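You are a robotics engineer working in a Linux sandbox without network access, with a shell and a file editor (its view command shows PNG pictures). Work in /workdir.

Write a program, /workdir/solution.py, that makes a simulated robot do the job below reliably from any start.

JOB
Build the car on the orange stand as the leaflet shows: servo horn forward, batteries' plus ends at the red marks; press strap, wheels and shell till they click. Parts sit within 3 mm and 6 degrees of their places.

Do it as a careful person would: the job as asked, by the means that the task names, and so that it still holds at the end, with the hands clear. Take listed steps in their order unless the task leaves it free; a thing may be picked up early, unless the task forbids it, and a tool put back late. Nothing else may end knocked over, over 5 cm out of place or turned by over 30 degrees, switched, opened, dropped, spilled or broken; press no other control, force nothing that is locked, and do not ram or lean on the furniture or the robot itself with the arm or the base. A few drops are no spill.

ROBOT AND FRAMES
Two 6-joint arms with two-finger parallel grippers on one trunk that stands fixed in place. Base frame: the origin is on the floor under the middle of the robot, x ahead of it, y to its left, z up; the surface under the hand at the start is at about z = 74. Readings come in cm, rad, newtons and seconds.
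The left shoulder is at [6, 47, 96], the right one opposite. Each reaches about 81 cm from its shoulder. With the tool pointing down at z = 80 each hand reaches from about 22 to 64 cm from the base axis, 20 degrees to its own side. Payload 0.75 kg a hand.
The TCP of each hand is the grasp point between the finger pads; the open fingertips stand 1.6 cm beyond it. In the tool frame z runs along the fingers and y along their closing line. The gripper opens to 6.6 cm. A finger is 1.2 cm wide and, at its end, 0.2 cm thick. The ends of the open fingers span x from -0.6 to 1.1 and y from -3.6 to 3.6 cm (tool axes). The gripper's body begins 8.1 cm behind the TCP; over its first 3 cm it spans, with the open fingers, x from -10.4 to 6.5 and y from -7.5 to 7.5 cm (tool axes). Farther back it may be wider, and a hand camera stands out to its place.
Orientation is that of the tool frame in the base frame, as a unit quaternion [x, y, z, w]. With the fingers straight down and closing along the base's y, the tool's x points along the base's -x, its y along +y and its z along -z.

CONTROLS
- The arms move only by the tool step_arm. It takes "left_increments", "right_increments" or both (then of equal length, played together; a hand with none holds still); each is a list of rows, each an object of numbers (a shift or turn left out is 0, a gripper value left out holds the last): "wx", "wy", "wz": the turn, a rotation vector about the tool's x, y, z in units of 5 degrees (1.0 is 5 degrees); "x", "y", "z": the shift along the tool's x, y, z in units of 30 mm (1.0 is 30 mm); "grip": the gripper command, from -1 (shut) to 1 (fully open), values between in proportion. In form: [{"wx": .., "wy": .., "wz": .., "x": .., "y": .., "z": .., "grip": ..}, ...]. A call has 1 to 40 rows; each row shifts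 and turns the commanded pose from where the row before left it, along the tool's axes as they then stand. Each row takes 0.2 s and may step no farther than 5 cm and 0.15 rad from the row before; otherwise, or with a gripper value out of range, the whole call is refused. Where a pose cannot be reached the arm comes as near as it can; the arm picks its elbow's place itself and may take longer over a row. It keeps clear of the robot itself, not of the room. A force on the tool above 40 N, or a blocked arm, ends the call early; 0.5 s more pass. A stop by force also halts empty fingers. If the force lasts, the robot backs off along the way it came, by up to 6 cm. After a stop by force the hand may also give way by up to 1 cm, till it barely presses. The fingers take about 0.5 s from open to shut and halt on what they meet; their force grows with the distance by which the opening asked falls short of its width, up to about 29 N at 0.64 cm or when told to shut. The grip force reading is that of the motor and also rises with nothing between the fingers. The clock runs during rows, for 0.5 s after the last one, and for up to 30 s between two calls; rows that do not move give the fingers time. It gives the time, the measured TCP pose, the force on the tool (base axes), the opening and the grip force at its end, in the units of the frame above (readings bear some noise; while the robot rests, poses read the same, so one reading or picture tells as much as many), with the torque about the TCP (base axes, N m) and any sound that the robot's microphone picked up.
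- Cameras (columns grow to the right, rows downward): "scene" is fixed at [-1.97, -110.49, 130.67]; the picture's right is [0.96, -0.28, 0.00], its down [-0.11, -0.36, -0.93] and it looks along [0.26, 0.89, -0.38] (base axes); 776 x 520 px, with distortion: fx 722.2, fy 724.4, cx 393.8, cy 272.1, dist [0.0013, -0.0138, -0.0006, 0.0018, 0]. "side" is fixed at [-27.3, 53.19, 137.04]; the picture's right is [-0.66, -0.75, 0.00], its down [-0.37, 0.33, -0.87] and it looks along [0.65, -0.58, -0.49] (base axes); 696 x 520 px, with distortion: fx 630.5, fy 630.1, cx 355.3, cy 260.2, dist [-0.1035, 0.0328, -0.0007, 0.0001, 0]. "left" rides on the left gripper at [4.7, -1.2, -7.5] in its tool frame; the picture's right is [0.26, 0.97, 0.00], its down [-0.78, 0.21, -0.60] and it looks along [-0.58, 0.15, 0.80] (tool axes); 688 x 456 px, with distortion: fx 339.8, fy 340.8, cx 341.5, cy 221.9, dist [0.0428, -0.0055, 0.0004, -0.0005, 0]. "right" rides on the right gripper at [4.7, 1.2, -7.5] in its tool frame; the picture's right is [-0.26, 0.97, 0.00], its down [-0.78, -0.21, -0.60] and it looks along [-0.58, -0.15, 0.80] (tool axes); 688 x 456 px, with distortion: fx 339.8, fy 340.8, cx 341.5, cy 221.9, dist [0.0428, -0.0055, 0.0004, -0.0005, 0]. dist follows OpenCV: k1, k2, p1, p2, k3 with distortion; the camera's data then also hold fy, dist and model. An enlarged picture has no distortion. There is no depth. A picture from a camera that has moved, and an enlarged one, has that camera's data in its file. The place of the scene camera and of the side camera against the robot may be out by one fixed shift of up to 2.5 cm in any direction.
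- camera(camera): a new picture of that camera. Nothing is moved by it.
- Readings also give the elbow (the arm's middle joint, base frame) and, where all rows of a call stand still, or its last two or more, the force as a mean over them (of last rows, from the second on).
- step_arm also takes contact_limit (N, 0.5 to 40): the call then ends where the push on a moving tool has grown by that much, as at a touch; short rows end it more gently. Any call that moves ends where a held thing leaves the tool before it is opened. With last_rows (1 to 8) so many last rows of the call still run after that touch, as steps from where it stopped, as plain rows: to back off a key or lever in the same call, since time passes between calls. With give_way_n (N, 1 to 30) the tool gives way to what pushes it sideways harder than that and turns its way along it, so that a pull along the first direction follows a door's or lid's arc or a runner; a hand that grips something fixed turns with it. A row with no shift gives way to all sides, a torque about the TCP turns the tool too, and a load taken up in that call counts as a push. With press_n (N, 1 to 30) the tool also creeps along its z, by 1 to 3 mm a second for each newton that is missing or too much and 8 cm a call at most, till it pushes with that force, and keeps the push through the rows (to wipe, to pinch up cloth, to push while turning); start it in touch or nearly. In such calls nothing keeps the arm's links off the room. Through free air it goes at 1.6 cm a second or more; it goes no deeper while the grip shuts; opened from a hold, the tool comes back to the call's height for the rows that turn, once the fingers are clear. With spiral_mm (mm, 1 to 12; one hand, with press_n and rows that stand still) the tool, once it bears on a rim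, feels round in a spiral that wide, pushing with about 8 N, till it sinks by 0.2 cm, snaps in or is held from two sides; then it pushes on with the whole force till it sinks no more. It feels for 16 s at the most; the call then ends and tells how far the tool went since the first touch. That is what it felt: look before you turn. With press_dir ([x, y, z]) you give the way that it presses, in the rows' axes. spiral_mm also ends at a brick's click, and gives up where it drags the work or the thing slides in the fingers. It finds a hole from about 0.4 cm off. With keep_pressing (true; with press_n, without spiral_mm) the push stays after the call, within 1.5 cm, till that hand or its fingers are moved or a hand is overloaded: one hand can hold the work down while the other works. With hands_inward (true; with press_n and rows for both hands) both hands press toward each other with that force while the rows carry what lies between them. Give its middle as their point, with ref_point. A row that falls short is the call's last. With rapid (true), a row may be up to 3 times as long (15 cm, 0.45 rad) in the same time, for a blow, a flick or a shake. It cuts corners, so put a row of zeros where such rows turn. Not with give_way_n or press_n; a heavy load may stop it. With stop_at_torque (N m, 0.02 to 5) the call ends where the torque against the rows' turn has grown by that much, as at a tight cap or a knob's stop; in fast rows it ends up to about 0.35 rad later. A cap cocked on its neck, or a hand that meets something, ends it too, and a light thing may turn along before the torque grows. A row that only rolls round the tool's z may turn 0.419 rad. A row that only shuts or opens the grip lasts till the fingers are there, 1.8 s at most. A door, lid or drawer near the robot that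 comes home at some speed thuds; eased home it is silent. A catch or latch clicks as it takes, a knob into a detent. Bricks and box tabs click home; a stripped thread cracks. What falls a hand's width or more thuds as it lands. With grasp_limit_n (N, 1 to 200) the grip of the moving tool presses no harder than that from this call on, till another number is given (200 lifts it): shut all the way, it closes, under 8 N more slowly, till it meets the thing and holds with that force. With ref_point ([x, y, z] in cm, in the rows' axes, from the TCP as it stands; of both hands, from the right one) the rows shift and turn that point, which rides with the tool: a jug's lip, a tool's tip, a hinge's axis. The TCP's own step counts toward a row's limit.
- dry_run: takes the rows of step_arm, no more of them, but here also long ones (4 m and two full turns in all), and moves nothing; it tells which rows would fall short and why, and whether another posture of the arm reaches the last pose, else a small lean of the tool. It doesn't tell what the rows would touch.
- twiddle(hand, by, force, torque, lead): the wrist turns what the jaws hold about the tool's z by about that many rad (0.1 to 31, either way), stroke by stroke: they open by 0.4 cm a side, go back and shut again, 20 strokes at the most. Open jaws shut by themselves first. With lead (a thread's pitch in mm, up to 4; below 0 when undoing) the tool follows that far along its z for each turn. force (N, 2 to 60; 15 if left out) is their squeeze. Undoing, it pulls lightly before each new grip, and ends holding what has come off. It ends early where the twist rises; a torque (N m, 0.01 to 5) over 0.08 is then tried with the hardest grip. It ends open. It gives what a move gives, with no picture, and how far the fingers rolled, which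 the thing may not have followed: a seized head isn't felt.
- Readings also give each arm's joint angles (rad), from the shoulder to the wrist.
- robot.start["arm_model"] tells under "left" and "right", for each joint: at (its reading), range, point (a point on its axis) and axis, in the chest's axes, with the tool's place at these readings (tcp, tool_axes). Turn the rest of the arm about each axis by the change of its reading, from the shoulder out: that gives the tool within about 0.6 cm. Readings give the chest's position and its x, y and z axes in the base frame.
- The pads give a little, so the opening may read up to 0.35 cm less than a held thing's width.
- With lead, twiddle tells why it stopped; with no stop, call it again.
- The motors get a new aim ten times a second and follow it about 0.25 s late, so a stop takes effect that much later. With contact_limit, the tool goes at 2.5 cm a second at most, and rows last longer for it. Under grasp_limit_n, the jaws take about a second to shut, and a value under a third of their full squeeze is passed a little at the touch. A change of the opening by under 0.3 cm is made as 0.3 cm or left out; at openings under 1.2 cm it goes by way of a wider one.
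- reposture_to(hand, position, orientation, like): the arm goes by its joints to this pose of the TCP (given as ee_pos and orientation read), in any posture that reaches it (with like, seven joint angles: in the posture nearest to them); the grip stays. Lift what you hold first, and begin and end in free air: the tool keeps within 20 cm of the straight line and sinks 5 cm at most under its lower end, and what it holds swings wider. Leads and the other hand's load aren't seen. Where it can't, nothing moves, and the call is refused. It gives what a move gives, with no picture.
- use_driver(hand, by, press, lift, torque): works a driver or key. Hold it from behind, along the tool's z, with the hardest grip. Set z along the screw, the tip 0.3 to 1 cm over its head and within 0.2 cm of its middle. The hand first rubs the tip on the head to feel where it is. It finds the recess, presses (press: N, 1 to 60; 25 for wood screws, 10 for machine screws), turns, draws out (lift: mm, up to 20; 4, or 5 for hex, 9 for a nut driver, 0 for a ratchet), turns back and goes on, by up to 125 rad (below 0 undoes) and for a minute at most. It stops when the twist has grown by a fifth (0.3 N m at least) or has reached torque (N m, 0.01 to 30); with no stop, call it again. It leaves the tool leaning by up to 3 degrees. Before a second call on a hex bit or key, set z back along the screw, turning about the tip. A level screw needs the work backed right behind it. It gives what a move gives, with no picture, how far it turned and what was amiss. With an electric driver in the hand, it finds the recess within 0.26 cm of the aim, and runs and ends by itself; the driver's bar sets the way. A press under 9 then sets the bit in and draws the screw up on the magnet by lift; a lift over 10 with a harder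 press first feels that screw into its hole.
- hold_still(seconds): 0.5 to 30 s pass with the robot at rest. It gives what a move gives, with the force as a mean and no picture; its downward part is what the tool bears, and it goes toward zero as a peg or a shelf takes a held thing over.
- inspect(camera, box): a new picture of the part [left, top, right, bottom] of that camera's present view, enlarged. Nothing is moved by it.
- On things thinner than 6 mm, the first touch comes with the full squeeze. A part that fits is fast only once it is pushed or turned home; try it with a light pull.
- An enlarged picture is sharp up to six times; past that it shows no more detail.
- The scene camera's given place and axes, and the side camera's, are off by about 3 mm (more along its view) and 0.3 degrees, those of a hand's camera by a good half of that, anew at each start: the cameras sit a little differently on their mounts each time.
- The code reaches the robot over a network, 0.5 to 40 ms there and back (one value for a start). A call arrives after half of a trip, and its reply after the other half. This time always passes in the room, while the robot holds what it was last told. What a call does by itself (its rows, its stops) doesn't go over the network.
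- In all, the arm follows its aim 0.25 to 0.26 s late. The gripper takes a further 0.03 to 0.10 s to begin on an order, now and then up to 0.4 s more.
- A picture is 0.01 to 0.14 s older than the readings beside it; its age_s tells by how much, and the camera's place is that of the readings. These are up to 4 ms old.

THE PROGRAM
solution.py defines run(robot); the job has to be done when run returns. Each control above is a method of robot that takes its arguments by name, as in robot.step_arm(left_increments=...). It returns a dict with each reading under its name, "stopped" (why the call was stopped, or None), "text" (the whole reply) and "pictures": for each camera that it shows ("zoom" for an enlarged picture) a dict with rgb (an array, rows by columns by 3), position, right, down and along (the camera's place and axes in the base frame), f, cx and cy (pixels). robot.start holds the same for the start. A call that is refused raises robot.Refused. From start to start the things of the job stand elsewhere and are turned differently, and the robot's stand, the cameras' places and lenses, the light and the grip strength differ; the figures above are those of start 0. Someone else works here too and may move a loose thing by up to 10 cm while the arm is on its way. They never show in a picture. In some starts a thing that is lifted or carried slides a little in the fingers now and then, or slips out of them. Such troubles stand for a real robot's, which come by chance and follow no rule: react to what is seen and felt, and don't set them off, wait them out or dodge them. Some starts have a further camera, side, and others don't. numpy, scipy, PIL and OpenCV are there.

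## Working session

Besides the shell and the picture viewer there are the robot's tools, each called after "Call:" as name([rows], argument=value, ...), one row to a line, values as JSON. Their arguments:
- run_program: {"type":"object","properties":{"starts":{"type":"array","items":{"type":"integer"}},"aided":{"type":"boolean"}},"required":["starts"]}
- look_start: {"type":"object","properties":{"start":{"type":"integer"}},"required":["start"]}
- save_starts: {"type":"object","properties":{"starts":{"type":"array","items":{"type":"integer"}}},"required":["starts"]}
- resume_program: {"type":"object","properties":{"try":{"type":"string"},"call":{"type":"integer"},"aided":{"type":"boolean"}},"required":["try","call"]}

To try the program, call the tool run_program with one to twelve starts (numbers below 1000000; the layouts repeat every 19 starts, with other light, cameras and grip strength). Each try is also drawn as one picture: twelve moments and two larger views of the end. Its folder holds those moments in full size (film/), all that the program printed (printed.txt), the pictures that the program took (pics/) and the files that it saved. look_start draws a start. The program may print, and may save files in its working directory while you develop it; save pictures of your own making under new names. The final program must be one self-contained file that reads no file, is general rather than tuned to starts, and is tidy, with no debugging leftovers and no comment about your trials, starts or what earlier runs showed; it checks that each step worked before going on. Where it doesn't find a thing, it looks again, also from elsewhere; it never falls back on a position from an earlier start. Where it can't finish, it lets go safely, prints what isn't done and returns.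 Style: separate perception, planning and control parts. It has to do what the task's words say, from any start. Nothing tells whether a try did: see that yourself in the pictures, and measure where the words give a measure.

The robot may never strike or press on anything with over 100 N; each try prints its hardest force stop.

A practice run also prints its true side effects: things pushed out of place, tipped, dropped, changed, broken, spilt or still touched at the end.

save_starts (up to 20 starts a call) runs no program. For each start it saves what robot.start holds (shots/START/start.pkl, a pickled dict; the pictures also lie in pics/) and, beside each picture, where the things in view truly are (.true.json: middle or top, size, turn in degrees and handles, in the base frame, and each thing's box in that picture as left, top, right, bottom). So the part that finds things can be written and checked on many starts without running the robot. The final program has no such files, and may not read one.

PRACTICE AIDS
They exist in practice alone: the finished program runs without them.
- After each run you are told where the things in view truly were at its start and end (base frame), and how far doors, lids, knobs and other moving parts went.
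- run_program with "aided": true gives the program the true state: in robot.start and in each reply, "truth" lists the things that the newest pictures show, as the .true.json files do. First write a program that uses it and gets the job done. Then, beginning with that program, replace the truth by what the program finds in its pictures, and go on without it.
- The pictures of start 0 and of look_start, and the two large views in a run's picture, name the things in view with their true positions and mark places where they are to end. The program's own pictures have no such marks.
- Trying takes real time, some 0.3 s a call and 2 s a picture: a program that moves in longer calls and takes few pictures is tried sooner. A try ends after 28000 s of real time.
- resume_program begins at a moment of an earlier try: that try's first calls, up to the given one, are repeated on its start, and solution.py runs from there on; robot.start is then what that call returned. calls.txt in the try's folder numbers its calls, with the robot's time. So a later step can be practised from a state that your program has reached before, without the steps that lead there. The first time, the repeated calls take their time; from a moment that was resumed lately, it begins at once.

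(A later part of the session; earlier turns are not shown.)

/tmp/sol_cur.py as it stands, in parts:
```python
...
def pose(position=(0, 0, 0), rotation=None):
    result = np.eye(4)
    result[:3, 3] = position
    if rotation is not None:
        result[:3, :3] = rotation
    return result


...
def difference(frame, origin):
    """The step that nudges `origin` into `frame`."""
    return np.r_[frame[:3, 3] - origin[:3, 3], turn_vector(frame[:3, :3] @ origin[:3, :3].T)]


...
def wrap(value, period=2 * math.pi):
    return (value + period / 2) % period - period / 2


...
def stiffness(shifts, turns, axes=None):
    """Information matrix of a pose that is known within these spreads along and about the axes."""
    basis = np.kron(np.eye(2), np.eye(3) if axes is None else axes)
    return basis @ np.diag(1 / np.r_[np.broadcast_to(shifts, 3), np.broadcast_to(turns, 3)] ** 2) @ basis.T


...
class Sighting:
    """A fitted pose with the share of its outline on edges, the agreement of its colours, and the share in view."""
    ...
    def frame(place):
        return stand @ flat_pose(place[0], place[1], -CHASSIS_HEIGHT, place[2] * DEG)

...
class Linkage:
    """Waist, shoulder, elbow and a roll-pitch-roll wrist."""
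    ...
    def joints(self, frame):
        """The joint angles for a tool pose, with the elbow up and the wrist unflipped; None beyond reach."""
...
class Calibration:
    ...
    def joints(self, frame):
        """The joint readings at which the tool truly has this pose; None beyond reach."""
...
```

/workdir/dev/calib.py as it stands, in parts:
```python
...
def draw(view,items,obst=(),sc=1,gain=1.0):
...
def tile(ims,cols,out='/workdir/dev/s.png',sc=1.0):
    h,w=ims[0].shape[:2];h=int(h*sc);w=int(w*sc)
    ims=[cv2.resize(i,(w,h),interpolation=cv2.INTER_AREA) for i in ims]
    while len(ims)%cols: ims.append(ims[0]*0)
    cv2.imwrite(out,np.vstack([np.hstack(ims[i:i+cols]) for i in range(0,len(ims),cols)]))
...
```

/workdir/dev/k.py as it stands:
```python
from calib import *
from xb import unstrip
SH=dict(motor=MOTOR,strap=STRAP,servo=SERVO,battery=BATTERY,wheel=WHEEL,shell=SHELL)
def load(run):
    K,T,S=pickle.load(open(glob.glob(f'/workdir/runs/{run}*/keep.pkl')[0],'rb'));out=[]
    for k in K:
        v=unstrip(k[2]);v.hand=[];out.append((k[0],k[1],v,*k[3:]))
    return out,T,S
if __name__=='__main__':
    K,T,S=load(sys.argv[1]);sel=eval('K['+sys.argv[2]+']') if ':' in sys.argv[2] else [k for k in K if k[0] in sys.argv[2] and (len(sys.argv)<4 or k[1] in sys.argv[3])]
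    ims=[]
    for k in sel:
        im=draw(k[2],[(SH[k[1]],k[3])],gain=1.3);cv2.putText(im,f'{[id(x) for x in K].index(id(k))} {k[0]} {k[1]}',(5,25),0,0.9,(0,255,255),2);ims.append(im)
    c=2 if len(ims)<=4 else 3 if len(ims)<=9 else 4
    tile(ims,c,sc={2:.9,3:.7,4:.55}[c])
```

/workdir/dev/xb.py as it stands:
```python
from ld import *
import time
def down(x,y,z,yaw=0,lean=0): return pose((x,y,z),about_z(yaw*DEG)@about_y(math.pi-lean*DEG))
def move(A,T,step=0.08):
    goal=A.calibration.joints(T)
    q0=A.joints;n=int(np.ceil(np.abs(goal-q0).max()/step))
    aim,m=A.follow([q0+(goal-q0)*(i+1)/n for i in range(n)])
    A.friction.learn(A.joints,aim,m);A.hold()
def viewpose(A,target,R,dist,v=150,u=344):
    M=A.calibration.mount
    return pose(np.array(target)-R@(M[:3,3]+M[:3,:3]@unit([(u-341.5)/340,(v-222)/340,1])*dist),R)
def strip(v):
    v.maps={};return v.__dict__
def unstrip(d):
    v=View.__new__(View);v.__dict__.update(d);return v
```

```bash
cd /workdir; grep -E "^##|peck|push|INT|seated|rehears|left \[" runs/022_start17/printed.txt | cut -c1-110 | head -78; grep -c settle runs/022_start17/printed.txt
```

```text
fingers left [-0.04 -0.06 -0.04] 0.99
stand left [37.17 -0.94 79.25] -0.1 0.88 0.72 0.73
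## motor left True [40.33  1.03 80.02] 39 call 15
    rehearsal [ 0.18 -0.03  0.03]
    peck left 0.22 [-0.07  0.14  0.  ] [ 0.29 -0.32 -0.26] 
    push 3 [-0.07  0.11 -0.2 ] [10.3, -14.7, 12.2] 
  left [-0.08  0.1  -0.21] 1.87
  seated [-0.06 -0.    0.14 -2.4   4.34  1.86] 0.73 0.87
## motor strap left True [40.4   1.03 80.3 ] 58 call 35
    rehearsal [ 0.03 -0.   -0.1 ]
    peck left 0.30 [-0.03  0.02  0.  ] [-0.42  0.24  0.73] 
    push 3 [-0.02 -0.01 -0.25] [-13.3, 19.2, 6.2] 
    push 6 [ 0.02 -0.03 -0.24] [-11.3, 17.2, 8.5] 
    push 9 [-0.02  0.02 -0.12] [16.3, -21.4, 14.8] snap
  left [-0.    0.01 -0.14] 2.37
  seated [-0.12 -0.04  0.11 -0.66 -0.86 -0.2 ] 0.95 0.88
## steering servo left True [32.62  1.03 80.1 ] 77 call 58
    rehearsal [ 0.09 -0.03 -0.07]
    peck left -0.03 [-0.03 -0.02 -0.  ] [-0.17 -0.46 -0.02] 
    push 3 [-0.07  0.04  0.05] [0.3, -0.2, 7.6] 
  left [-0.06  0.01  0.02] 1.48
  seated [-0.03  0.01 -0.05  1.12 -0.44  0.24] 0.88 0.84
## battery in bay 1 right True [36.33 -1.03 80.02] 95 call 78
    rehearsal [0.03 0.08 0.04]
    peck left 0.39 [-0.05  0.01 -0.  ] [-0.06 -0.26  0.01] 
    push 3 [ 0.02  0.04 -0.02] [11.1, 17.9, 8.9] 
  left [ 0.04  0.04 -0.04] 0.88
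  seated [-0.1  -0.09  0.21  0.11 -6.62 -0.14] 0.91 0.7
## battery in bay 3 right True [36.33  1.72 80.02] 119 call 102
## battery in bay 3 right True [36.33  1.72 80.02] 124 call 104
    rehearsal [ 0.01  0.05 -0.05]
    peck left 0.03 [ 0.01 -0.06 -0.  ] [-0.23 -0.39 -0.07] 
    push 3 [ 0.06 -0.01 -0.03] [-2.5, -5.7, 6.5] 
  left [ 0.06 -0.01 -0.01] 0.88
  seated [-0.12  0.02  0.08  0.16  0.53  0.67] 0.93 0.66
## battery in bay 2 right True [36.33  0.34 80.02] 140 call 124
    rehearsal [0.08 0.2  0.33]
    peck left 0.32 [-0.02 -0.11 -0.  ] [ 0.17 -0.12  0.16] 
    push 3 [-0.05  0.01  0.11] [-2.7, -5.6, 6.2] 
  left [-0.06  0.02  0.1 ] 0.88
  seated [-0.1  -0.08  0.07 -0.06 -0.05  0.41] 0.94 0.59
## battery in bay 4 right True [36.33  3.09 80.02] 155 call 148
    rehearsal [0.14 0.04 0.03]
    peck left 0.16 [-0.06  0.   -0.  ] [ 0.11 -0.57  0.14] 
    push 3 [-0.05  0.02 -0.1 ] [-1.0, -1.3, 8.2] 
  left [-0.07 -0.02 -0.25] 0.88
  seated [-0.11 -0.07 -0.02  0.12  0.98  0.37] 0.87 0.75
## front left wheel right True [32.68 -1.97 80.03] 173 call 176
    rehearsal [-0.02  0.12  0.15]
    peck left 0.09 [-0.01  0.   -0.03] [-0.05 -0.5   0.12] 
    push 3 [0.01 0.03 0.04] [-7.7, -21.9, 2.8] 
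    push 6 [-0.02 -0.11  0.02] [-4.6, -24.5, 8.7] snap
  left [-0.   -0.07  0.02] 2.39
  seated [-0.08 -0.02 -0.05 -0.15  0.06  0.14] 0.88 0.74
## rear left wheel right True [42.11 -1.97 80.04] 192 call 205
    rehearsal [0.13 0.17 0.24]
    peck left 0.49 [-0.04  0.    0.01] [ 1.24 -0.25 -0.15] 
    peck left 0.65 [-0.37  0.    0.12] [ 1.14 -0.01  0.33] 
    peck left 0.14 [ 0.05  0.   -0.06] [0.6  0.08 0.14] 
    push 3 [ 0.02  0.08 -0.  ] [-16.6, -28.8, 4.6] 
    push 6 [ 0.   -0.05 -0.04] [-5.2, -23.9, 10.0] snap
  left [ 0.03 -0.01 -0.05] 2.39
  seated [-0.15  0.    0.07 -0.51  0.22  0.01] 0.86 0.93
## front right wheel left True [32.69  4.03 80.04] 210 call 228
    rehearsal [ 0.02 -0.05  0.12]
    peck left 0.18 [ 0.07 -0.   -0.02] [-0.15 -0.09  0.05] 
    push 3 [ 0.05 -0.11 -0.05] [-6.1, 21.1, 3.7] 
    push 6 [ 0.05 -0.07 -0.03] [-1.4, 17.8, 9.5] 
INT stopped in row 4 (left hand): the force on the tool passed its limit at 40 N (the readings are from after 
  left [ 0.04 -0.04 -0.07] 2.39
  seated [-0.08 -0.02 -0.03 -0.06 -0.67 -0.03] 0.8 0.73
## rear right wheel left True [42.11  4.03 80.05] 230 call 254
    rehearsal [ 0.05 -0.06  0.04]
    peck left 0.52 [-0.09  0.    0.04] [-1.12 -0.25 -0.23] 
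    peck left 0.19 [ 0.06 -0.   -0.02] [-0.27  0.34  0.23] 
    push 3 [ 0.03 -0.1  -0.  ] [5.6, 0.5, 6.1] 
INT stopped in row 4 (left hand): the force on the tool passed its limit at 40 N (the readings are from after 
  left [ 0.05 -0.   -0.05] 2.39
32
```

```bash
cd /workdir/dev; cat > kp.py <<'E'
from k import *
st=pickle.load(open('/workdir/shots/17/start.pkl','rb'))
K,T,S=load(sys.argv[1])
L={s:Linkage(st['arm_model'][s],pose(st["chest position"])) for s in ('left','right')}
for i,(side,rows,opt,r,aim,tool) in enumerate(T):
    l=L[side]
    rd=pose(r[side+'_ee_pos'],Rotation.from_quat(r[side+'_orientation']).as_matrix())
    q=l.joints(rd);qa=l.joints(aim)
    J=np.array([difference(l.tool(q+s),l.tool(q)) for s in 1e-6*np.eye(6)]).T/1e-6
    W=np.r_[np.array(r[side+'_force'])/100,r[side+'_wrist_torque']]
    e=wrap(qa-q)/DEG
    if abs(e[0])>0.6 or abs(e[3])>1 or e[1]>0.3 or r['stopped']:
        print(i,side[0],'err',e.round(1),'tau',(-J.T@W).round(1),'F',r[side+'_force'],'M',r[side+'_wrist_torque'],r.get('heard',''),'STOP' if r['stopped'] else '')
E
python kp.py 022_start17 2>&1 | tail -40
```

```text
15 l err [ 2.7 -2.8  9.1 -2.4 -5.3 56.2] tau [-0.3  1.   6.   0.2  4.2  0. ] F [9.7, -20.4, -3.5] M [0.39, 0.11, -0.05]  
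23 l err [  1.4   3.9  -9.6   7.4  -2.2 -63.7] tau [-0.3 -2.4 -6.3  0.2 -4.6 -0. ] F [-11.4, 18.1, 0.9] M [0.26, 0.26, 0.03]  
44 l err [-0.4 -0.2 -4.3  1.2  1.5 15.4] tau [-0.5 -3.6 -7.4  0.2 -5.4  0. ] F [-16.8, 23.9, -0.8] M [-0.37, -0.16, 0.0]  
52 l err [-0.1  0.4  1.  -0.5 -0.4 -0.1] tau [-0.6  2.5 -2.5 -0.3 -3.5 -0. ] F [-11.3, 17.2, 8.5] M [-0.26, -0.39, -0.06]  
53 l err [-0.1  1.1  0.6 -0.9  0.7 -0.1] tau [-0.3 12.2 11.5 -0.9  5.2  0. ] F [16.3, -21.4, 14.8] M [0.41, -0.01, 0.06] snap 
90 r err [ 2.6 -0.7 -4.8 -0.1  3.1 35.7] tau [ 0.2  0.7 -0.5  0.  -0.9 -0. ] F [-1.9, -2.9, 2.5] M [-0.15, 0.18, -0.01]  
102 r err [ -6.1  -5.4  10.1  -0.   -5.9 -47.9] tau [-0.3 -0.6  4.1 -0.   3.   0. ] F [12.2, 9.2, -6.4] M [-0.05, 0.01, 0.01]  
119 r err [ 0.   0.4 -0.3  0.1  0.3 -0.2] tau [ 0.5  3.2  0.5  0.3 -0.8  0. ] F [-2.5, -5.7, 6.5] M [0.26, -0.18, 0.06]  
171 r err [ 0.   0.4 -0.3  0.5  0.5 -0.2] tau [-0.2  4.8  2.4  0.3  0.2  0.1] F [-1.0, -1.3, 8.2] M [0.23, -0.2, 0.14]  
199 r err [ 0.7 -0.4 -0.7  1.  -0.8  0. ] tau [ 2.6 -1.7 -6.6  0.7 -4.4  0.1] F [-7.7, -21.9, 2.8] M [0.03, -0.24, 0.08]  
200 r err [ 1.5 -0.4 -0.9  1.9 -1.7  0.2] tau [ 4.6  1.1 -5.4  1.7 -4.8  0.2] F [-4.6, -24.5, 8.7] M [-0.26, -0.3, 0.13] snap 
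222 r err [ 1.2 -0.5 -0.5  0.9 -0.9  0.2] tau [ 3.2 -1.9 -7.7  1.  -6.3  0.1] F [-16.6, -28.8, 4.6] M [-0.01, -0.33, 0.07]  
223 r err [ 2.  -0.4 -0.8  2.5 -1.5  0.2] tau [ 6.5  2.3 -3.5  2.5 -4.6  0.2] F [-5.2, -23.9, 10.0] M [-0.62, -0.18, 0.07] snap 
248 l err [-0.7 -0.5 -0.9 -0.9 -0.8  0.2] tau [-3.  -1.  -6.1 -0.4 -4.  -0. ] F [-6.1, 21.1, 3.7] M [-0.17, -0.21, -0.07]  
249 l err [-1.5 -0.7 -1.  -1.2 -2.   0.1] tau [-4.5  1.8 -3.7 -1.3 -4.1 -0. ] F [-1.4, 17.8, 9.5] M [0.86, -0.06, 0.21]  
250 l err [-2.1 -0.6 -1.6 -2.1 -2.6  0.3] tau [ 0.2 -0.1 -2.2  0.1 -1.2  0.1] F [-5.1, 7.6, 1.2] M [-0.39, -0.46, 0.02] snap STOP
269 l err [-1.1 -0.7 -0.7 -1.1 -0.6 -0.1] tau [-2.7  3.3  2.1 -1.2  0.  -0. ] F [5.6, 0.5, 6.1] M [0.64, 0.24, 0.06]  
270 l err [-2.1 -0.7 -0.9 -2.2 -1.6 -0.3] tau [ 0.9  5.   5.8  0.   3.  -0.1] F [9.0, -13.0, 5.0] M [0.2, 0.14, -0.05] snap STOP
288 l err [-0.1  0.6  0.  -0.4  0.5 -0.3] tau [ 0.5 10.4  9.8 -0.6  3.9  0. ] F [12.0, -19.0, 14.6] M [0.84, 0.09, 0.12] snap 
```

```bash
cd /workdir; grep -A4 "bay 3" runs/022_start17/printed.txt | cut -c1-160 | head -8; cd dev; python - <<'E'
from k import *
import json
for s in range(19):
    t=json.load(open(glob.glob(f'/workdir/shots/{s}/pics/*scene*.true.json')[0]))
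    if s==0: print(str(t)[:600])
    break
for run in ('017_start17','022_start17','022_start1','022_start4'):
    K,T,S=load(run);out=[]
    for k in K:
        if k[0]=='identify' and np.linalg.norm(k[2].frame[:3,3]-k[3][:3,3])<19:
            s=Sighting([k[2]],SH[k[1]],k[3],stiffness((1,1,0.4),np.array([6,6,10])*DEG),[],0.25)
            d=difference(s.frame,k[3]);out.append('%s dz %.2f tilt %.1f e %.2f'%(k[1][:3],d[2],np.hypot(*d[3:5])/DEG,s.edges))
    print(run,' | '.join(out))
E
```

```text
## battery in bay 3 right True [36.33  1.72 80.02] 119 call 102
   see battery [ 42.08 -26.22  74.92] 0 1.0 0.95 0.70 1.00
the battery is not where it was
## battery in bay 3 right True [36.33  1.72 80.02] 124 call 104
   see battery [ 42.09 -26.2   74.92] 0 1.0 0.84 0.75 1.00
    settle [ 0.09 -0.05 -0.05] [0.06 0.19 0.03]
  grasp [ 0.09 -0.05 -0.05] opening 0.88 1.04 33.4
  hold [-0.02  0.02  0.06] [-0.04 -3.98  0.03] 0.92 0.57 0.31
{'time_s': 0.0, 'things': [{'name': 'club motor', 'centre': [41.6, 11.0, 74.8], 'size': [3.2, 2.0, 1.5], 'yaw': 62.0, 'tilt': 0, 'foot_top_z': [74.0, 75.5], 'box': [424, 279, 436, 290]}, {'name': 'steering servo', 'centre': [35.3, 7.3, 74.9], 'size': [1.6, 2.0, 1.9], 'yaw': -17.0, 'tilt': 0, 'foot_top_z': [74.0, 75.9], 'box': [400, 290, 408, 303]}, {'name': 'race battery', 'centre': [43.5, -19.6, 74.9], 'size': [1.0, 1.0, 4.4], 'yaw': 90.0, 'tilt': 90, 'foot_top_z': [74.3, 75.5], 'box': [490, 350, 518, 360]}, {'name': 'race battery', 'centre': [43.5, -23.8, 74.9], 'size': [1.0, 1.0, 4.4], 'yaw
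017_start17 mot dz -0.10 tilt 1.3 e 0.81 | str dz -0.01 tilt 1.7 e 0.97 | ser dz -0.12 tilt 1.3 e 0.85 | bat dz 0.19 tilt 1.8 e 0.92 | bat dz 0.16 tilt 0.9 e 0.88 | bat dz 0.12 tilt 1.2 e 0.92 | bat dz 0.01 tilt 0.7 e 0.98 | whe dz 0.09 tilt 1.3 e 0.90 | whe dz -0.05 tilt 0.4 e 0.94 | whe dz 0.06 tilt 0.6 e 0.90 | whe dz 0.05 tilt 1.0 e 0.91 | she dz -0.06 tilt 0.5 e 0.91
022_start17 mot dz -0.08 tilt 1.4 e 0.83 | str dz 0.00 tilt 2.2 e 0.96 | ser dz -0.13 tilt 1.9 e 0.82 | bat dz 0.22 tilt 2.0 e 0.92 | bat dz -0.11 tilt 2.1 e 0.98 | bat dz -0.00 tilt 1.9 e 0.84 | bat dz 0.16 tilt 1.4 e 0.91 | bat dz 0.03 tilt 0.5 e 0.99 | whe dz 0.05 tilt 1.7 e 0.89 | whe dz 0.03 tilt 0.9 e 0.93 | whe dz 0.08 tilt 0.9 e 0.91 | whe dz 0.06 tilt 1.2 e 0.91 | she dz -0.06 tilt 0.7 e 0.91
022_start1 mot dz -0.08 tilt 1.4 e 0.83 | str dz 0.00 tilt 2.2 e 0.96 | ser dz -0.13 tilt 1.9 e 0.82 | bat dz 0.22 tilt 2.0 e 0.92 | bat dz -0.11 tilt 2.1 e 0.98 | bat dz -0.00 tilt 1.9 e 0.84 | bat dz 0.16 tilt 1.4 e 0.91 | bat dz 0.03 tilt 0.5 e 0.99 | whe dz 0.05 tilt 1.7 e 0.89 | whe dz 0.03 tilt 0.9 e 0.93 | whe dz 0.08 tilt 0.9 e 0.91 | whe dz 0.06 tilt 1.2 e 0.91 | she dz -0.06 tilt 0.7 e 0.91
022_start4 mot dz 0.04 tilt 4.2 e 0.14 | mot dz 0.30 tilt 3.2 e 0.49
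```

```bash
cd /workdir/dev; python - <<'E'
from k import *
K,T,S=load('022_start17')
sel=[k for k in K if k[0]=='seat'];sel=[sel[0],sel[3],sel[4],sel[5]]
tile([draw(k[2],[],gain=1.3) for k in sel],2,sc=1.05)
E
```

```text
(no output)
```

View /workdir/dev/s.png

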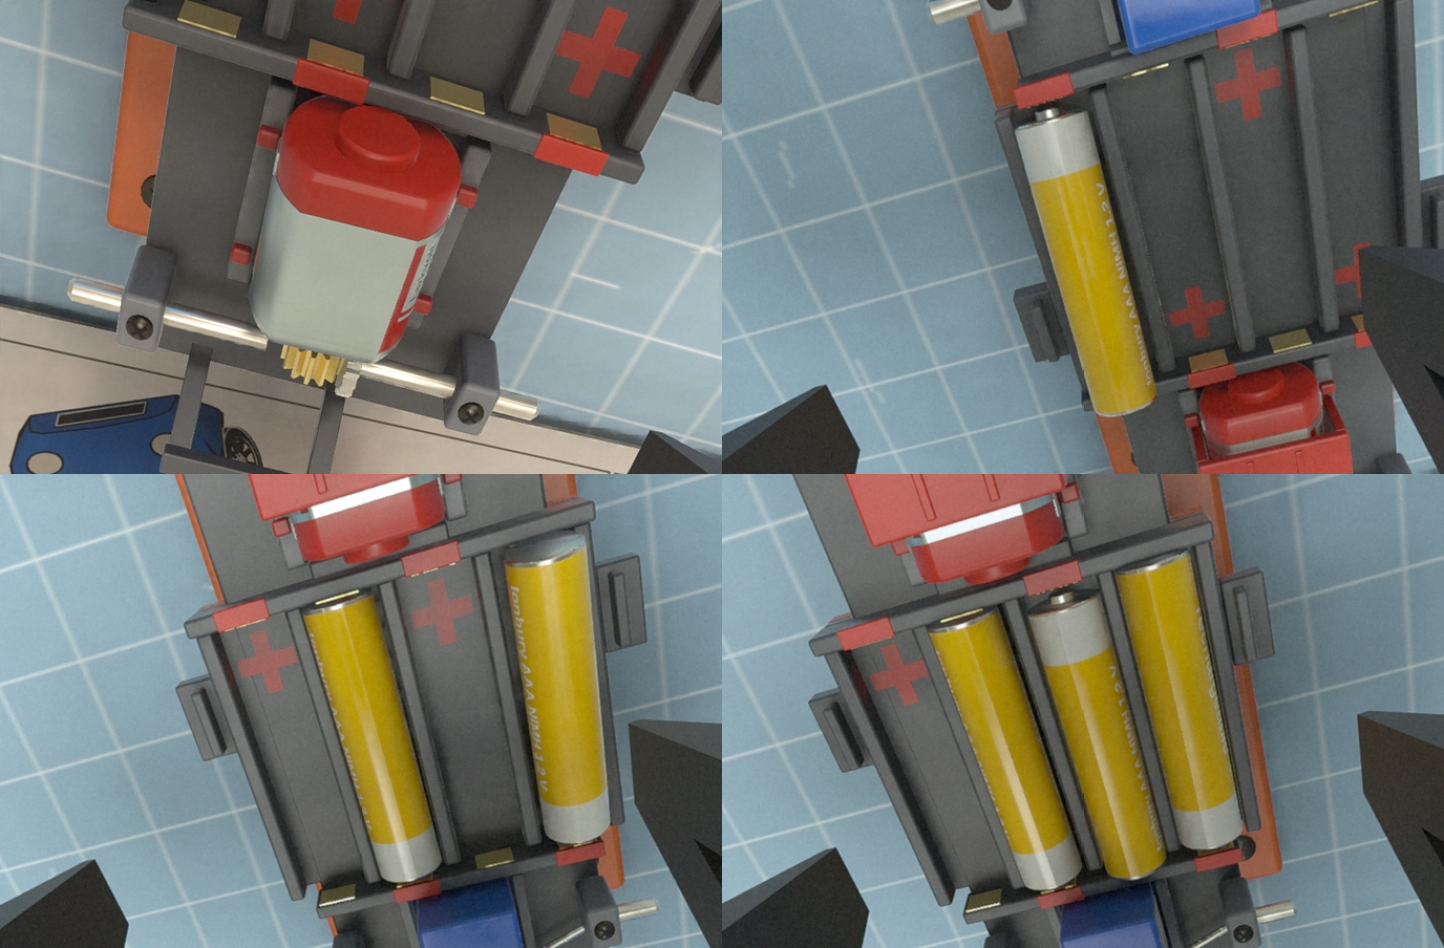

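```bash
cd /workdir; ls; wc -l src/*; ls runs | tail -8; cat src/00_head.py src/10_const.py
```

```text
dev
pics
runs
shots
solution.py
src
start0
   81 src/00_head.py
    9 src/10_const.py
   72 src/15_shapes.py
  100 src/16_models.py
   75 src/17_kinds.py
  177 src/20_camera.py
  117 src/25_fit.py
  150 src/27_find.py
  106 src/28_scene.py
  124 src/30_kinematics.py
  200 src/35_plan.py
  166 src/50_arm.py
  282 src/60_job.py
 1659 total
018_start17
018_start9
019_start17
020_start17
021_start17
022_start1
022_start17
022_start4
"""Builds the model car on its stand with two soft-jointed arms.

Lengths are in cm and angles in rad. A pose is a 4 x 4 matrix. The world frame is that of the
cutting mat's grid, which lies close to the robot's base frame.
"""
import itertools
import math

import cv2
import numpy as np
from scipy.spatial import ConvexHull
from scipy.spatial.transform import Rotation

# ======================================================================================
# Geometry
# ======================================================================================

X, Y, Z = np.eye(3)
DEG = math.pi / 180


def turn(vector):
    """Rotation matrix of a rotation vector."""
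    return cv2.Rodrigues(np.asarray(vector, float))[0]


def turn_vector(matrix):
    return Rotation.from_matrix(matrix).as_rotvec()


def pose(position=(0, 0, 0), rotation=None):
    result = np.eye(4)
    result[:3, 3] = position
    if rotation is not None:
        result[:3, :3] = rotation
    return result


def flat_pose(x, y, z, yaw=0.0):
    return pose((x, y, z), turn(yaw * Z))


def inverse(frame):
    return pose(-frame[:3, :3].T @ frame[:3, 3], frame[:3, :3].T)


def carry(frame, points):
    return np.asarray(points, float) @ frame[:3, :3].T + frame[:3, 3]


def shifted(frame, shift):
    return pose(shift) @ frame


def nudged(frame, step):
    """The frame after a shift (step[:3]) and a turn about its own origin (step[3:])."""
    return pose(frame[:3, 3] + step[:3], turn(step[3:]) @ frame[:3, :3])


def difference(frame, origin):
    """The step that nudges `origin` into `frame`."""
    return np.r_[frame[:3, 3] - origin[:3, 3], turn_vector(frame[:3, :3] @ origin[:3, :3].T)]


def yaw_of(frame):
    return math.atan2(frame[1, 0], frame[0, 0])


def wrap(value, period=2 * math.pi):
    return (value + period / 2) % period - period / 2


def unit(vectors):
    vectors = np.asarray(vectors, float)
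    return vectors / np.maximum(np.linalg.norm(vectors, axis=-1, keepdims=True), 1e-12)


def tukey(residuals, reach):
    return np.clip(1 - (residuals / reach) ** 2, 0, 1) ** 2


TABLE_Z = 74.0
GRID = 2.0
MAT_COLOUR = np.array([150, 180, 195], np.float32)
REACHABLE = np.array([(18, -55), (72, 55)])
FULL_OPENING = 6.6
RELAY_COST = 2.5
TRACE, KEEP, VERBOSE = [], [], False  #D
```

```bash
cd /workdir; cat src/15_shapes.py src/16_models.py src/17_kinds.py
```

```text
# ======================================================================================
# Shapes: every thing is a set of painted convex solids
# ======================================================================================

class Solid:
    def __init__(self, corners, paint="grey", outlined=True):
        corners = np.asarray(corners, float)
        hull = ConvexHull(corners)
        self.paint, self.outlined = paint, outlined
        self.corners = corners[hull.vertices]
        self.planes = np.unique(np.round(hull.equations, 6) + 0.0, axis=0)
        self.edges = []
        for face, neighbours in enumerate(hull.neighbors):
            for skipped, other in enumerate(neighbours):
                first, second = hull.equations[face, :3], hull.equations[other, :3]
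                if face < other and first @ second < 0.99999:
                    self.edges.append([*corners[np.delete(hull.simplices[face], skipped)], first, second])

    def depth(self, points):
        """Negative inside, and outside no more than the distance to the solid."""
        return (points @ self.planes[:, :3].T + self.planes[:, 3]).max(-1)


def box(xs, ys, zs, paint="grey", outlined=True):
    return Solid(list(itertools.product(xs, ys, zs)), paint, outlined)


def rod(axis, centre, radii, stations, paint="grey", flats=np.inf, sides=32):
    """A body of revolution along axis 0, 1 or 2, optionally flattened above and below."""
    angles = (np.arange(sides) + 0.5) * 2 * np.pi / sides
    rings = []
    for radius, station in zip(np.broadcast_to(radii, len(stations)), stations):
        ring = radius * np.c_[np.cos(angles), np.sin(angles)]
        ring[:, 1] = np.clip(ring[:, 1], -flats, flats)
        rings.append(np.insert(ring + centre, axis, station, axis=1))
    return Solid(np.vstack(rings), paint)


class Shape:
    def __init__(self, solids, slack=0.004):
        self.solids = solids
        self.slack = slack
        self.corners = np.vstack([s.corners for s in solids])
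        self.low, self.high = self.corners.min(0), self.corners.max(0)
        self.first_corner = np.cumsum([0] + [len(s.corners) for s in solids])
        self.middle, self.middles = (self.low + self.high) / 2, np.array([s.corners.mean(0) for s in solids])
        self.radius = np.linalg.norm(self.corners - self.middle, axis=1).max()
        self.paints = sorted({s.paint for s in solids})
        self.bounds = self if len(solids) == 1 else Shape([box(*zip(self.low, self.high))])
        self.edges = np.array([edge for s in solids if s.outlined for edge in s.edges]).reshape(-1, 4, 3)
        self.edge_paints = np.array([s.paint for s in solids if s.outlined for _ in s.edges])
        self.planes = np.vstack([s.planes for s in solids]).astype(np.float32)
        self.first_plane = np.cumsum([0] + [len(s.planes) for s in solids[:-1]])

    def depth(self, points):
        heights = np.asarray(points, np.float32) @ self.planes[:, :3].T + self.planes[:, 3]
        return np.maximum.reduceat(heights, self.first_plane, axis=-1).min(-1)

    def entries(self, eye, targets, shrink=0.0):
        """For each ray from the eye and each solid, where it enters (1 is at the target; inf for a miss)."""
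        rates = (targets - eye).astype(np.float32) @ self.planes[:, :3].T
        heights = (self.planes[:, :3] @ eye + self.planes[:, 3] + shrink).astype(np.float32)
        rates[np.abs(rates) < 1e-9] = 1e-9
        crossings = -heights / rates
        enter = np.maximum.reduceat(np.where(rates < 0, crossings, 0), self.first_plane, axis=1)
        leave = np.minimum.reduceat(np.where(rates > 0, crossings, np.inf), self.first_plane, axis=1)
        return np.where(enter < leave, enter, np.inf)

    def hides(self, eye, targets, shrink=0.004):
        return (self.entries(eye, targets, shrink) < 1).any(1)


def both_sides(make):
    return [solid for side in (-1, 1) for solid in make(side)]


def sided(side, *values):
    return [side * value for value in values]


# The chassis' origin is the middle of its plate's top; the car's front points to -x.
CHASSIS_HEIGHT = 5.25
BAY_PITCH = 1.374
AXLES_X, AXLE_Z = (-4.604, 4.823), 0.789
RED_TABS = [(-1.5, -3.51, -3.245), (0.5, -3.51, -3.245), (-0.5, 1.32, 1.57), (1.5, 1.32, 1.57)]

STAND = Shape([
    box((-7.15, 7.25), (-3.58, 3.58), (-CHASSIS_HEIGHT, -4.72), "orange"),
    box((-6.36, 5.79), (-1.3, 1.3), (-4.72, -0.3), "orange", outlined=False),
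    box((-5.96, 5.96), (-2.38, 2.38), (-0.3, 0)),
    box((-3.168, 1.56), (-2.89, 2.89), (-0.3, 0)),
    box((-6.95, -5.96), (-2.1, 2.1), (-0.3, 0.3), "black", outlined=False),
    box((5.7, 6.65), (-1.6, 0.7), (0, 2.16), outlined=False),
    box((4.6, 5.3), (0.5, 0.8), (0, 1.4), outlined=False),
    box((-3.497, -3.255), (-2.435, 2.435), (0, 0.744)),
    box((1.33, 1.56), (-2.907, 2.907), (0, 0.744)),
    box((-5.939, -5.721), (-1.088, 1.088), (0, 0.487)),
    box((-3.609, -3.497), (-1.088, 1.088), (0, 0.487)),
    box((1.56, 1.775), (-1, 1), (0, 0.297)),
    box((4.312, 4.589), (-1, 1), (0, 0.297)),
    *[box((-3.168, 1.31), k * BAY_PITCH + np.array([-0.13, 0.13]), (0, 0.476)) for k in range(-2, 3)],
    *[box((low, high), k * BAY_PITCH + np.array([-0.39, 0.39]), (0.734, 0.785), "red") for k, low, high in RED_TABS],
    *both_sides(lambda s: [
        box((-5.721, -3.609), sided(s, 0.83, 1.088), (0, 0.487)),
        box((1.775, 4.312), sided(s, 1.0, 1.305), (0, 0.412)),
        *[box((x - 0.088, x + 0.088), sided(s, 1.076, 1.297), (0.412, 0.587), "red") for x in (2.347, 3.865)],
        *[box((x - 0.386, x + 0.386), sided(s, 1.959, 2.473), (0, 1.15)) for x in AXLES_X],
        *[rod(1, (x, AXLE_Z), 0.143, sided(s, 2.473, 3.14), sides=12) for x in AXLES_X],
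        box((-0.49, 0.69), sided(s, 2.89, 3.53), (-0.3, 0.225)),
        box((-0.39, 0.59), sided(s, 3.07, 3.23), (0.225, 0.55))])])

MOTOR = Shape([
    rod(0, (0, 0), (1, 1, 0.85), (-0.73, 1.07, 1.22), "grey", flats=0.77),
    rod(0, (0, 0), 1, (-1.22, -0.73), "red", flats=0.77),
    rod(0, (0, 0), 0.465, (-1.38, -1.22), "red", sides=16),
    rod(0, (0, 0), 0.28, (1.22, 1.33), sides=12),
    rod(0, (0, 0), 0.41, (1.54, 2.03), "brass", sides=16)])

SERVO = Shape([
    box((-0.99, 0.99), (-0.79, 0.79), (-0.85, 0.85), "blue"),
    rod(2, (-0.435, 0), 0.3, (0.85, 0.93), "white", sides=16),
    box((-0.635, -0.235), (-0.75, 0.75), (0.93, 1.01), "white"),
    rod(2, (-0.435, 0), 0.11, (1.01, 1.07), "black", sides=12)])

STRAP = Shape([
    box((-0.595, 0.595), (-1.215, 1.215), (0.505, 0.635), "red"),
    *both_sides(lambda s: [box((-0.595, 0.595), sided(s, 1.06, 1.215), (-0.635, 0.505), "red")])])

BATTERY = Shape([
    rod(0, (0, 0), 0.52, (-2.18, 1.32), "yellow"),
    rod(0, (0, 0), 0.52, (1.32, 2.02), "white"),
    rod(0, (0, 0), 0.19, (2.02, 2.18), "grey", sides=12)])

# A wheel's spokes face its +y.
WHEEL = Shape([
    rod(1, (0, 0), (0.86, 1.17, 1.225, 1.245, 1.225, 1.17, 0.86), (-0.49, -0.425, -0.36, 0, 0.36, 0.425, 0.49), "tyre"),
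    rod(1, (0, 0), 0.83, (-0.495, 0.495), "tyre")])

CABIN = [(-2.355, 2.535), (-0.407, 3.75), (3.263, 3.75), (5.19, 2.535)]
BODY = [(-7.4, 2.4, 1.3), (-6.6, 3.4, 1.9), (-4.5, 3.7, 2.4), (5.0, 3.7, 2.45), (7.0, 3.5, 2.4), (7.4, 2.9, 2.2)]
SHELL = Shape([
    Solid([(x, s * y, z) for s in (-1, 1) for x, half, top in BODY for y, z in ((half, 0), (half, top - 0.5), (half - 0.8, top))],
          "blue", outlined=False),
    Solid([(x, s * 2.315, z) for s in (-1, 1) for x, z in CABIN], "black"),
    box((-0.172, 3.358), (-2.213, 2.213), (3.75, 3.844), "blue"),
    rod(2, (1.527, 0), 1.113, (3.844, 3.854), "white"),
    box((6.53, 7.51), (-3.18, 3.18), (3.095, 3.2), "black"),
    *both_sides(lambda s: [box((-4.45, -3.15), sided(s, 0.48, 0.82), (2.5, 2.51), "white"),
                           box((-1.7, -1.1), sided(s, 2.3, 3.1), (2.5, 2.9), "blue", outlined=False)])])

WHEEL_RACK = Shape([box((-1.77, 1.77), (-4.13, 4.13), (0, 0.41), "rack"),
                    *both_sides(lambda s: [box((-1.25, 1.25), sided(s, 1.45, 3.15), (0.41, 0.7), "rack", outlined=False)])])
BATTERY_RACK = Shape([box((-3, 3), (-8, 8), (0, 0.4), "rack")])

# The leaflet's origin is the middle of its foot.
LEAFLET = Shape([Solid([(x, y, z) for y in (-21, 21) for x, z in ((0, 0), (11.6, 28.7), (14.5, 0))], "paper")])
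LEAFLET_ZONE = Shape([Solid([(x, y, z) for y in (-32, 32) for x, z in ((7, 0), (18.6, 28.7), (25, 0))])])
PLINTH = Shape([box((-30, 18.5), (-80, 80), (60, 84.5))])


def finger_solids(opening):
    """The tool's frame lies midway between the fingertips, with z pointing out of the hand."""
    half = opening / 2 - 0.01
    return both_sides(lambda s: [
        Solid([(x, s * (half + y), 0) for x in (-0.495, 0.495) for y in (0, 0.15)]
              + [(x, s * (half + y), -4) for x in (-1.93, 1.27) for y in (0.39, 1.95)], "black"),
        box((-2.9, 2.7), sided(s, half + 0.39, half + 2.5), (-9.7, -4), outlined=False)])


FINGERTIPS = pose((0.38, 0, 1.5))


# ======================================================================================
# The kinds of part, how they may be held, and where they go
# ======================================================================================

def cycle(axis, count):
    return [pose(rotation=turn(2 * math.pi * k / count * axis)) for k in range(count)]


class Grip:
    """The tool's pose in the part's frame, the width between the fingers, and how poor a hold it is."""

    def __init__(self, frame, width, cost):
        self.frame, self.width, self.cost = frame, width, cost


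def grips(centre, closing, width, depths, lean_limit=180, slides=(0,), cost=0.0):
    """Holds with this closing line, leant about it in steps; earlier depths and slides are the better ones."""
    down = -Z if abs(closing[2]) < 0.5 else -Y
    result = []
    for lean in np.arange(-lean_limit, min(lean_limit, 175) + 1, 7.5):
        along = turn(lean * DEG * closing) @ down
        for (d, depth), (s, slide), across in itertools.product(enumerate(depths), enumerate(slides), (closing, -closing)):
            frame = pose(centre + depth * along + slide * np.cross(closing, down), np.c_[np.cross(across, along), across, along])
            result.append(Grip(frame, width, cost + 0.6 * d + 0.2 * s))
    return result


class Kind:
    """`mark` is the paint that gives the part away and the area that it may cover, `twins` are the turns that leave
    the part the same, `rests` the ways it can lie with the height of its origin, `lead` how far from its seat it is
    still clear of the chassis, and `drop` how far short of its seat it is let go."""

    def __init__(self, name, shape, mark, holds, twins, rests, lead, drop=0.0, clicks=False):
        self.name, self.shape, self.grips, self.twins = name, shape, holds, np.array(twins)
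        self.paint, self.areas = mark[0], mark[1:]
        self.rests = [pose(height * Z, turn(tilt * DEG * axis)) for axis, tilt, height in rests]
        self.lead, self.drop, self.clicks = lead, drop, clicks


MOTORS = Kind("motor", MOTOR, ("red", 0.2, 7),
              grips(0.06 * X, Y, 2.0, (0.24, 0.1), 45) + grips(0.1 * X, Z, 1.54, (0.2,), 30, cost=2), cycle(X, 2),
              [(X, 0, 0.77), (X, 90, 1.0), (X, 45, 1.0), (X, -45, 1.0)], lead=0.62)
STRAPS = Kind("strap", STRAP, ("red", 0.3, 9),
              grips(0 * X, Y, 2.43, (0.3, 0.1)) + grips(0.45 * Z, X, 1.19, (0.0,), cost=2), cycle(Z, 2),
              [(X, 0, 0.635), (Y, 90, 0.595), (X, 180, 0.635), (X, 90, 1.215)], lead=1.0, clicks=True)
SERVOS = Kind("servo", SERVO, ("blue", 0.4, 12),
              grips(0 * X, Y, 1.58, (0.1, -0.15)) + grips(0 * X, X, 1.98, (-0.15, -0.35), cost=0.5), cycle(Z, 1),
              [(X, 0, 0.85), (X, 90, 0.79), (X, -90, 0.79), (Y, 90, 0.99), (Y, -90, 0.99), (X, 180, 1.0)], lead=0.65)
BATTERIES = Kind("battery", BATTERY, ("yellow", 0.8, 9), grips(0 * X, Y, 1.04, (0.22, 0.1), 30), cycle(X, 48),
                 [(X, 0, 0.52)], lead=0.85, drop=0.25)
WHEELS = Kind("wheel", WHEEL, ("rack", 1, 14), grips(0 * X, X, 2.48, (0.22, 0.1), 60, slides=(-0.1, -0.25)), cycle(Y, 48),
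              [(X, 0, 1.24), (X, 90, 0.49), (X, -90, 0.49)], lead=0.8, clicks=True)
SHELLS = Kind("shell", SHELL, ("blue", 12, 200), grips(np.array([1.0, 0, 3.2]), Y, 4.63, (0.35, 0.2), 30), cycle(Z, 1),
              [(X, 0, 0.0)], lead=0.8, clicks=True)


class Step:
    """A part's seat on the chassis, and the side that it comes in from."""

    def __init__(self, title, kind, position, yaw=0, entry=Z):
        self.title, self.kind, self.entry = title, kind, entry
        self.seat = flat_pose(*position, yaw * DEG)


STEPS = [
    Step("motor", MOTORS, (3.04, 0, 0.77)),
    Step("motor strap", STRAPS, (3.11, 0, 1.047)),
    Step("steering servo", SERVOS, (-4.665, 0, 0.85)),
    *[Step(f"battery in bay {int(k + 2.5)}", BATTERIES, (-0.96, k * BAY_PITCH, 0.52), yaw)
      for k, yaw in ((-1.5, 180), (0.5, 180), (-0.5, 0), (1.5, 0))],
    *[Step(f"{end} {name} wheel", WHEELS, (x, side * 3.0, AXLE_Z), 90 - 90 * side, side * Y)
      for name, side in (("left", -1), ("right", 1)) for end, x in zip(("front", "rear"), AXLES_X)],
    Step("body shell", SHELLS, (0.11, 0, 0.225))]
```

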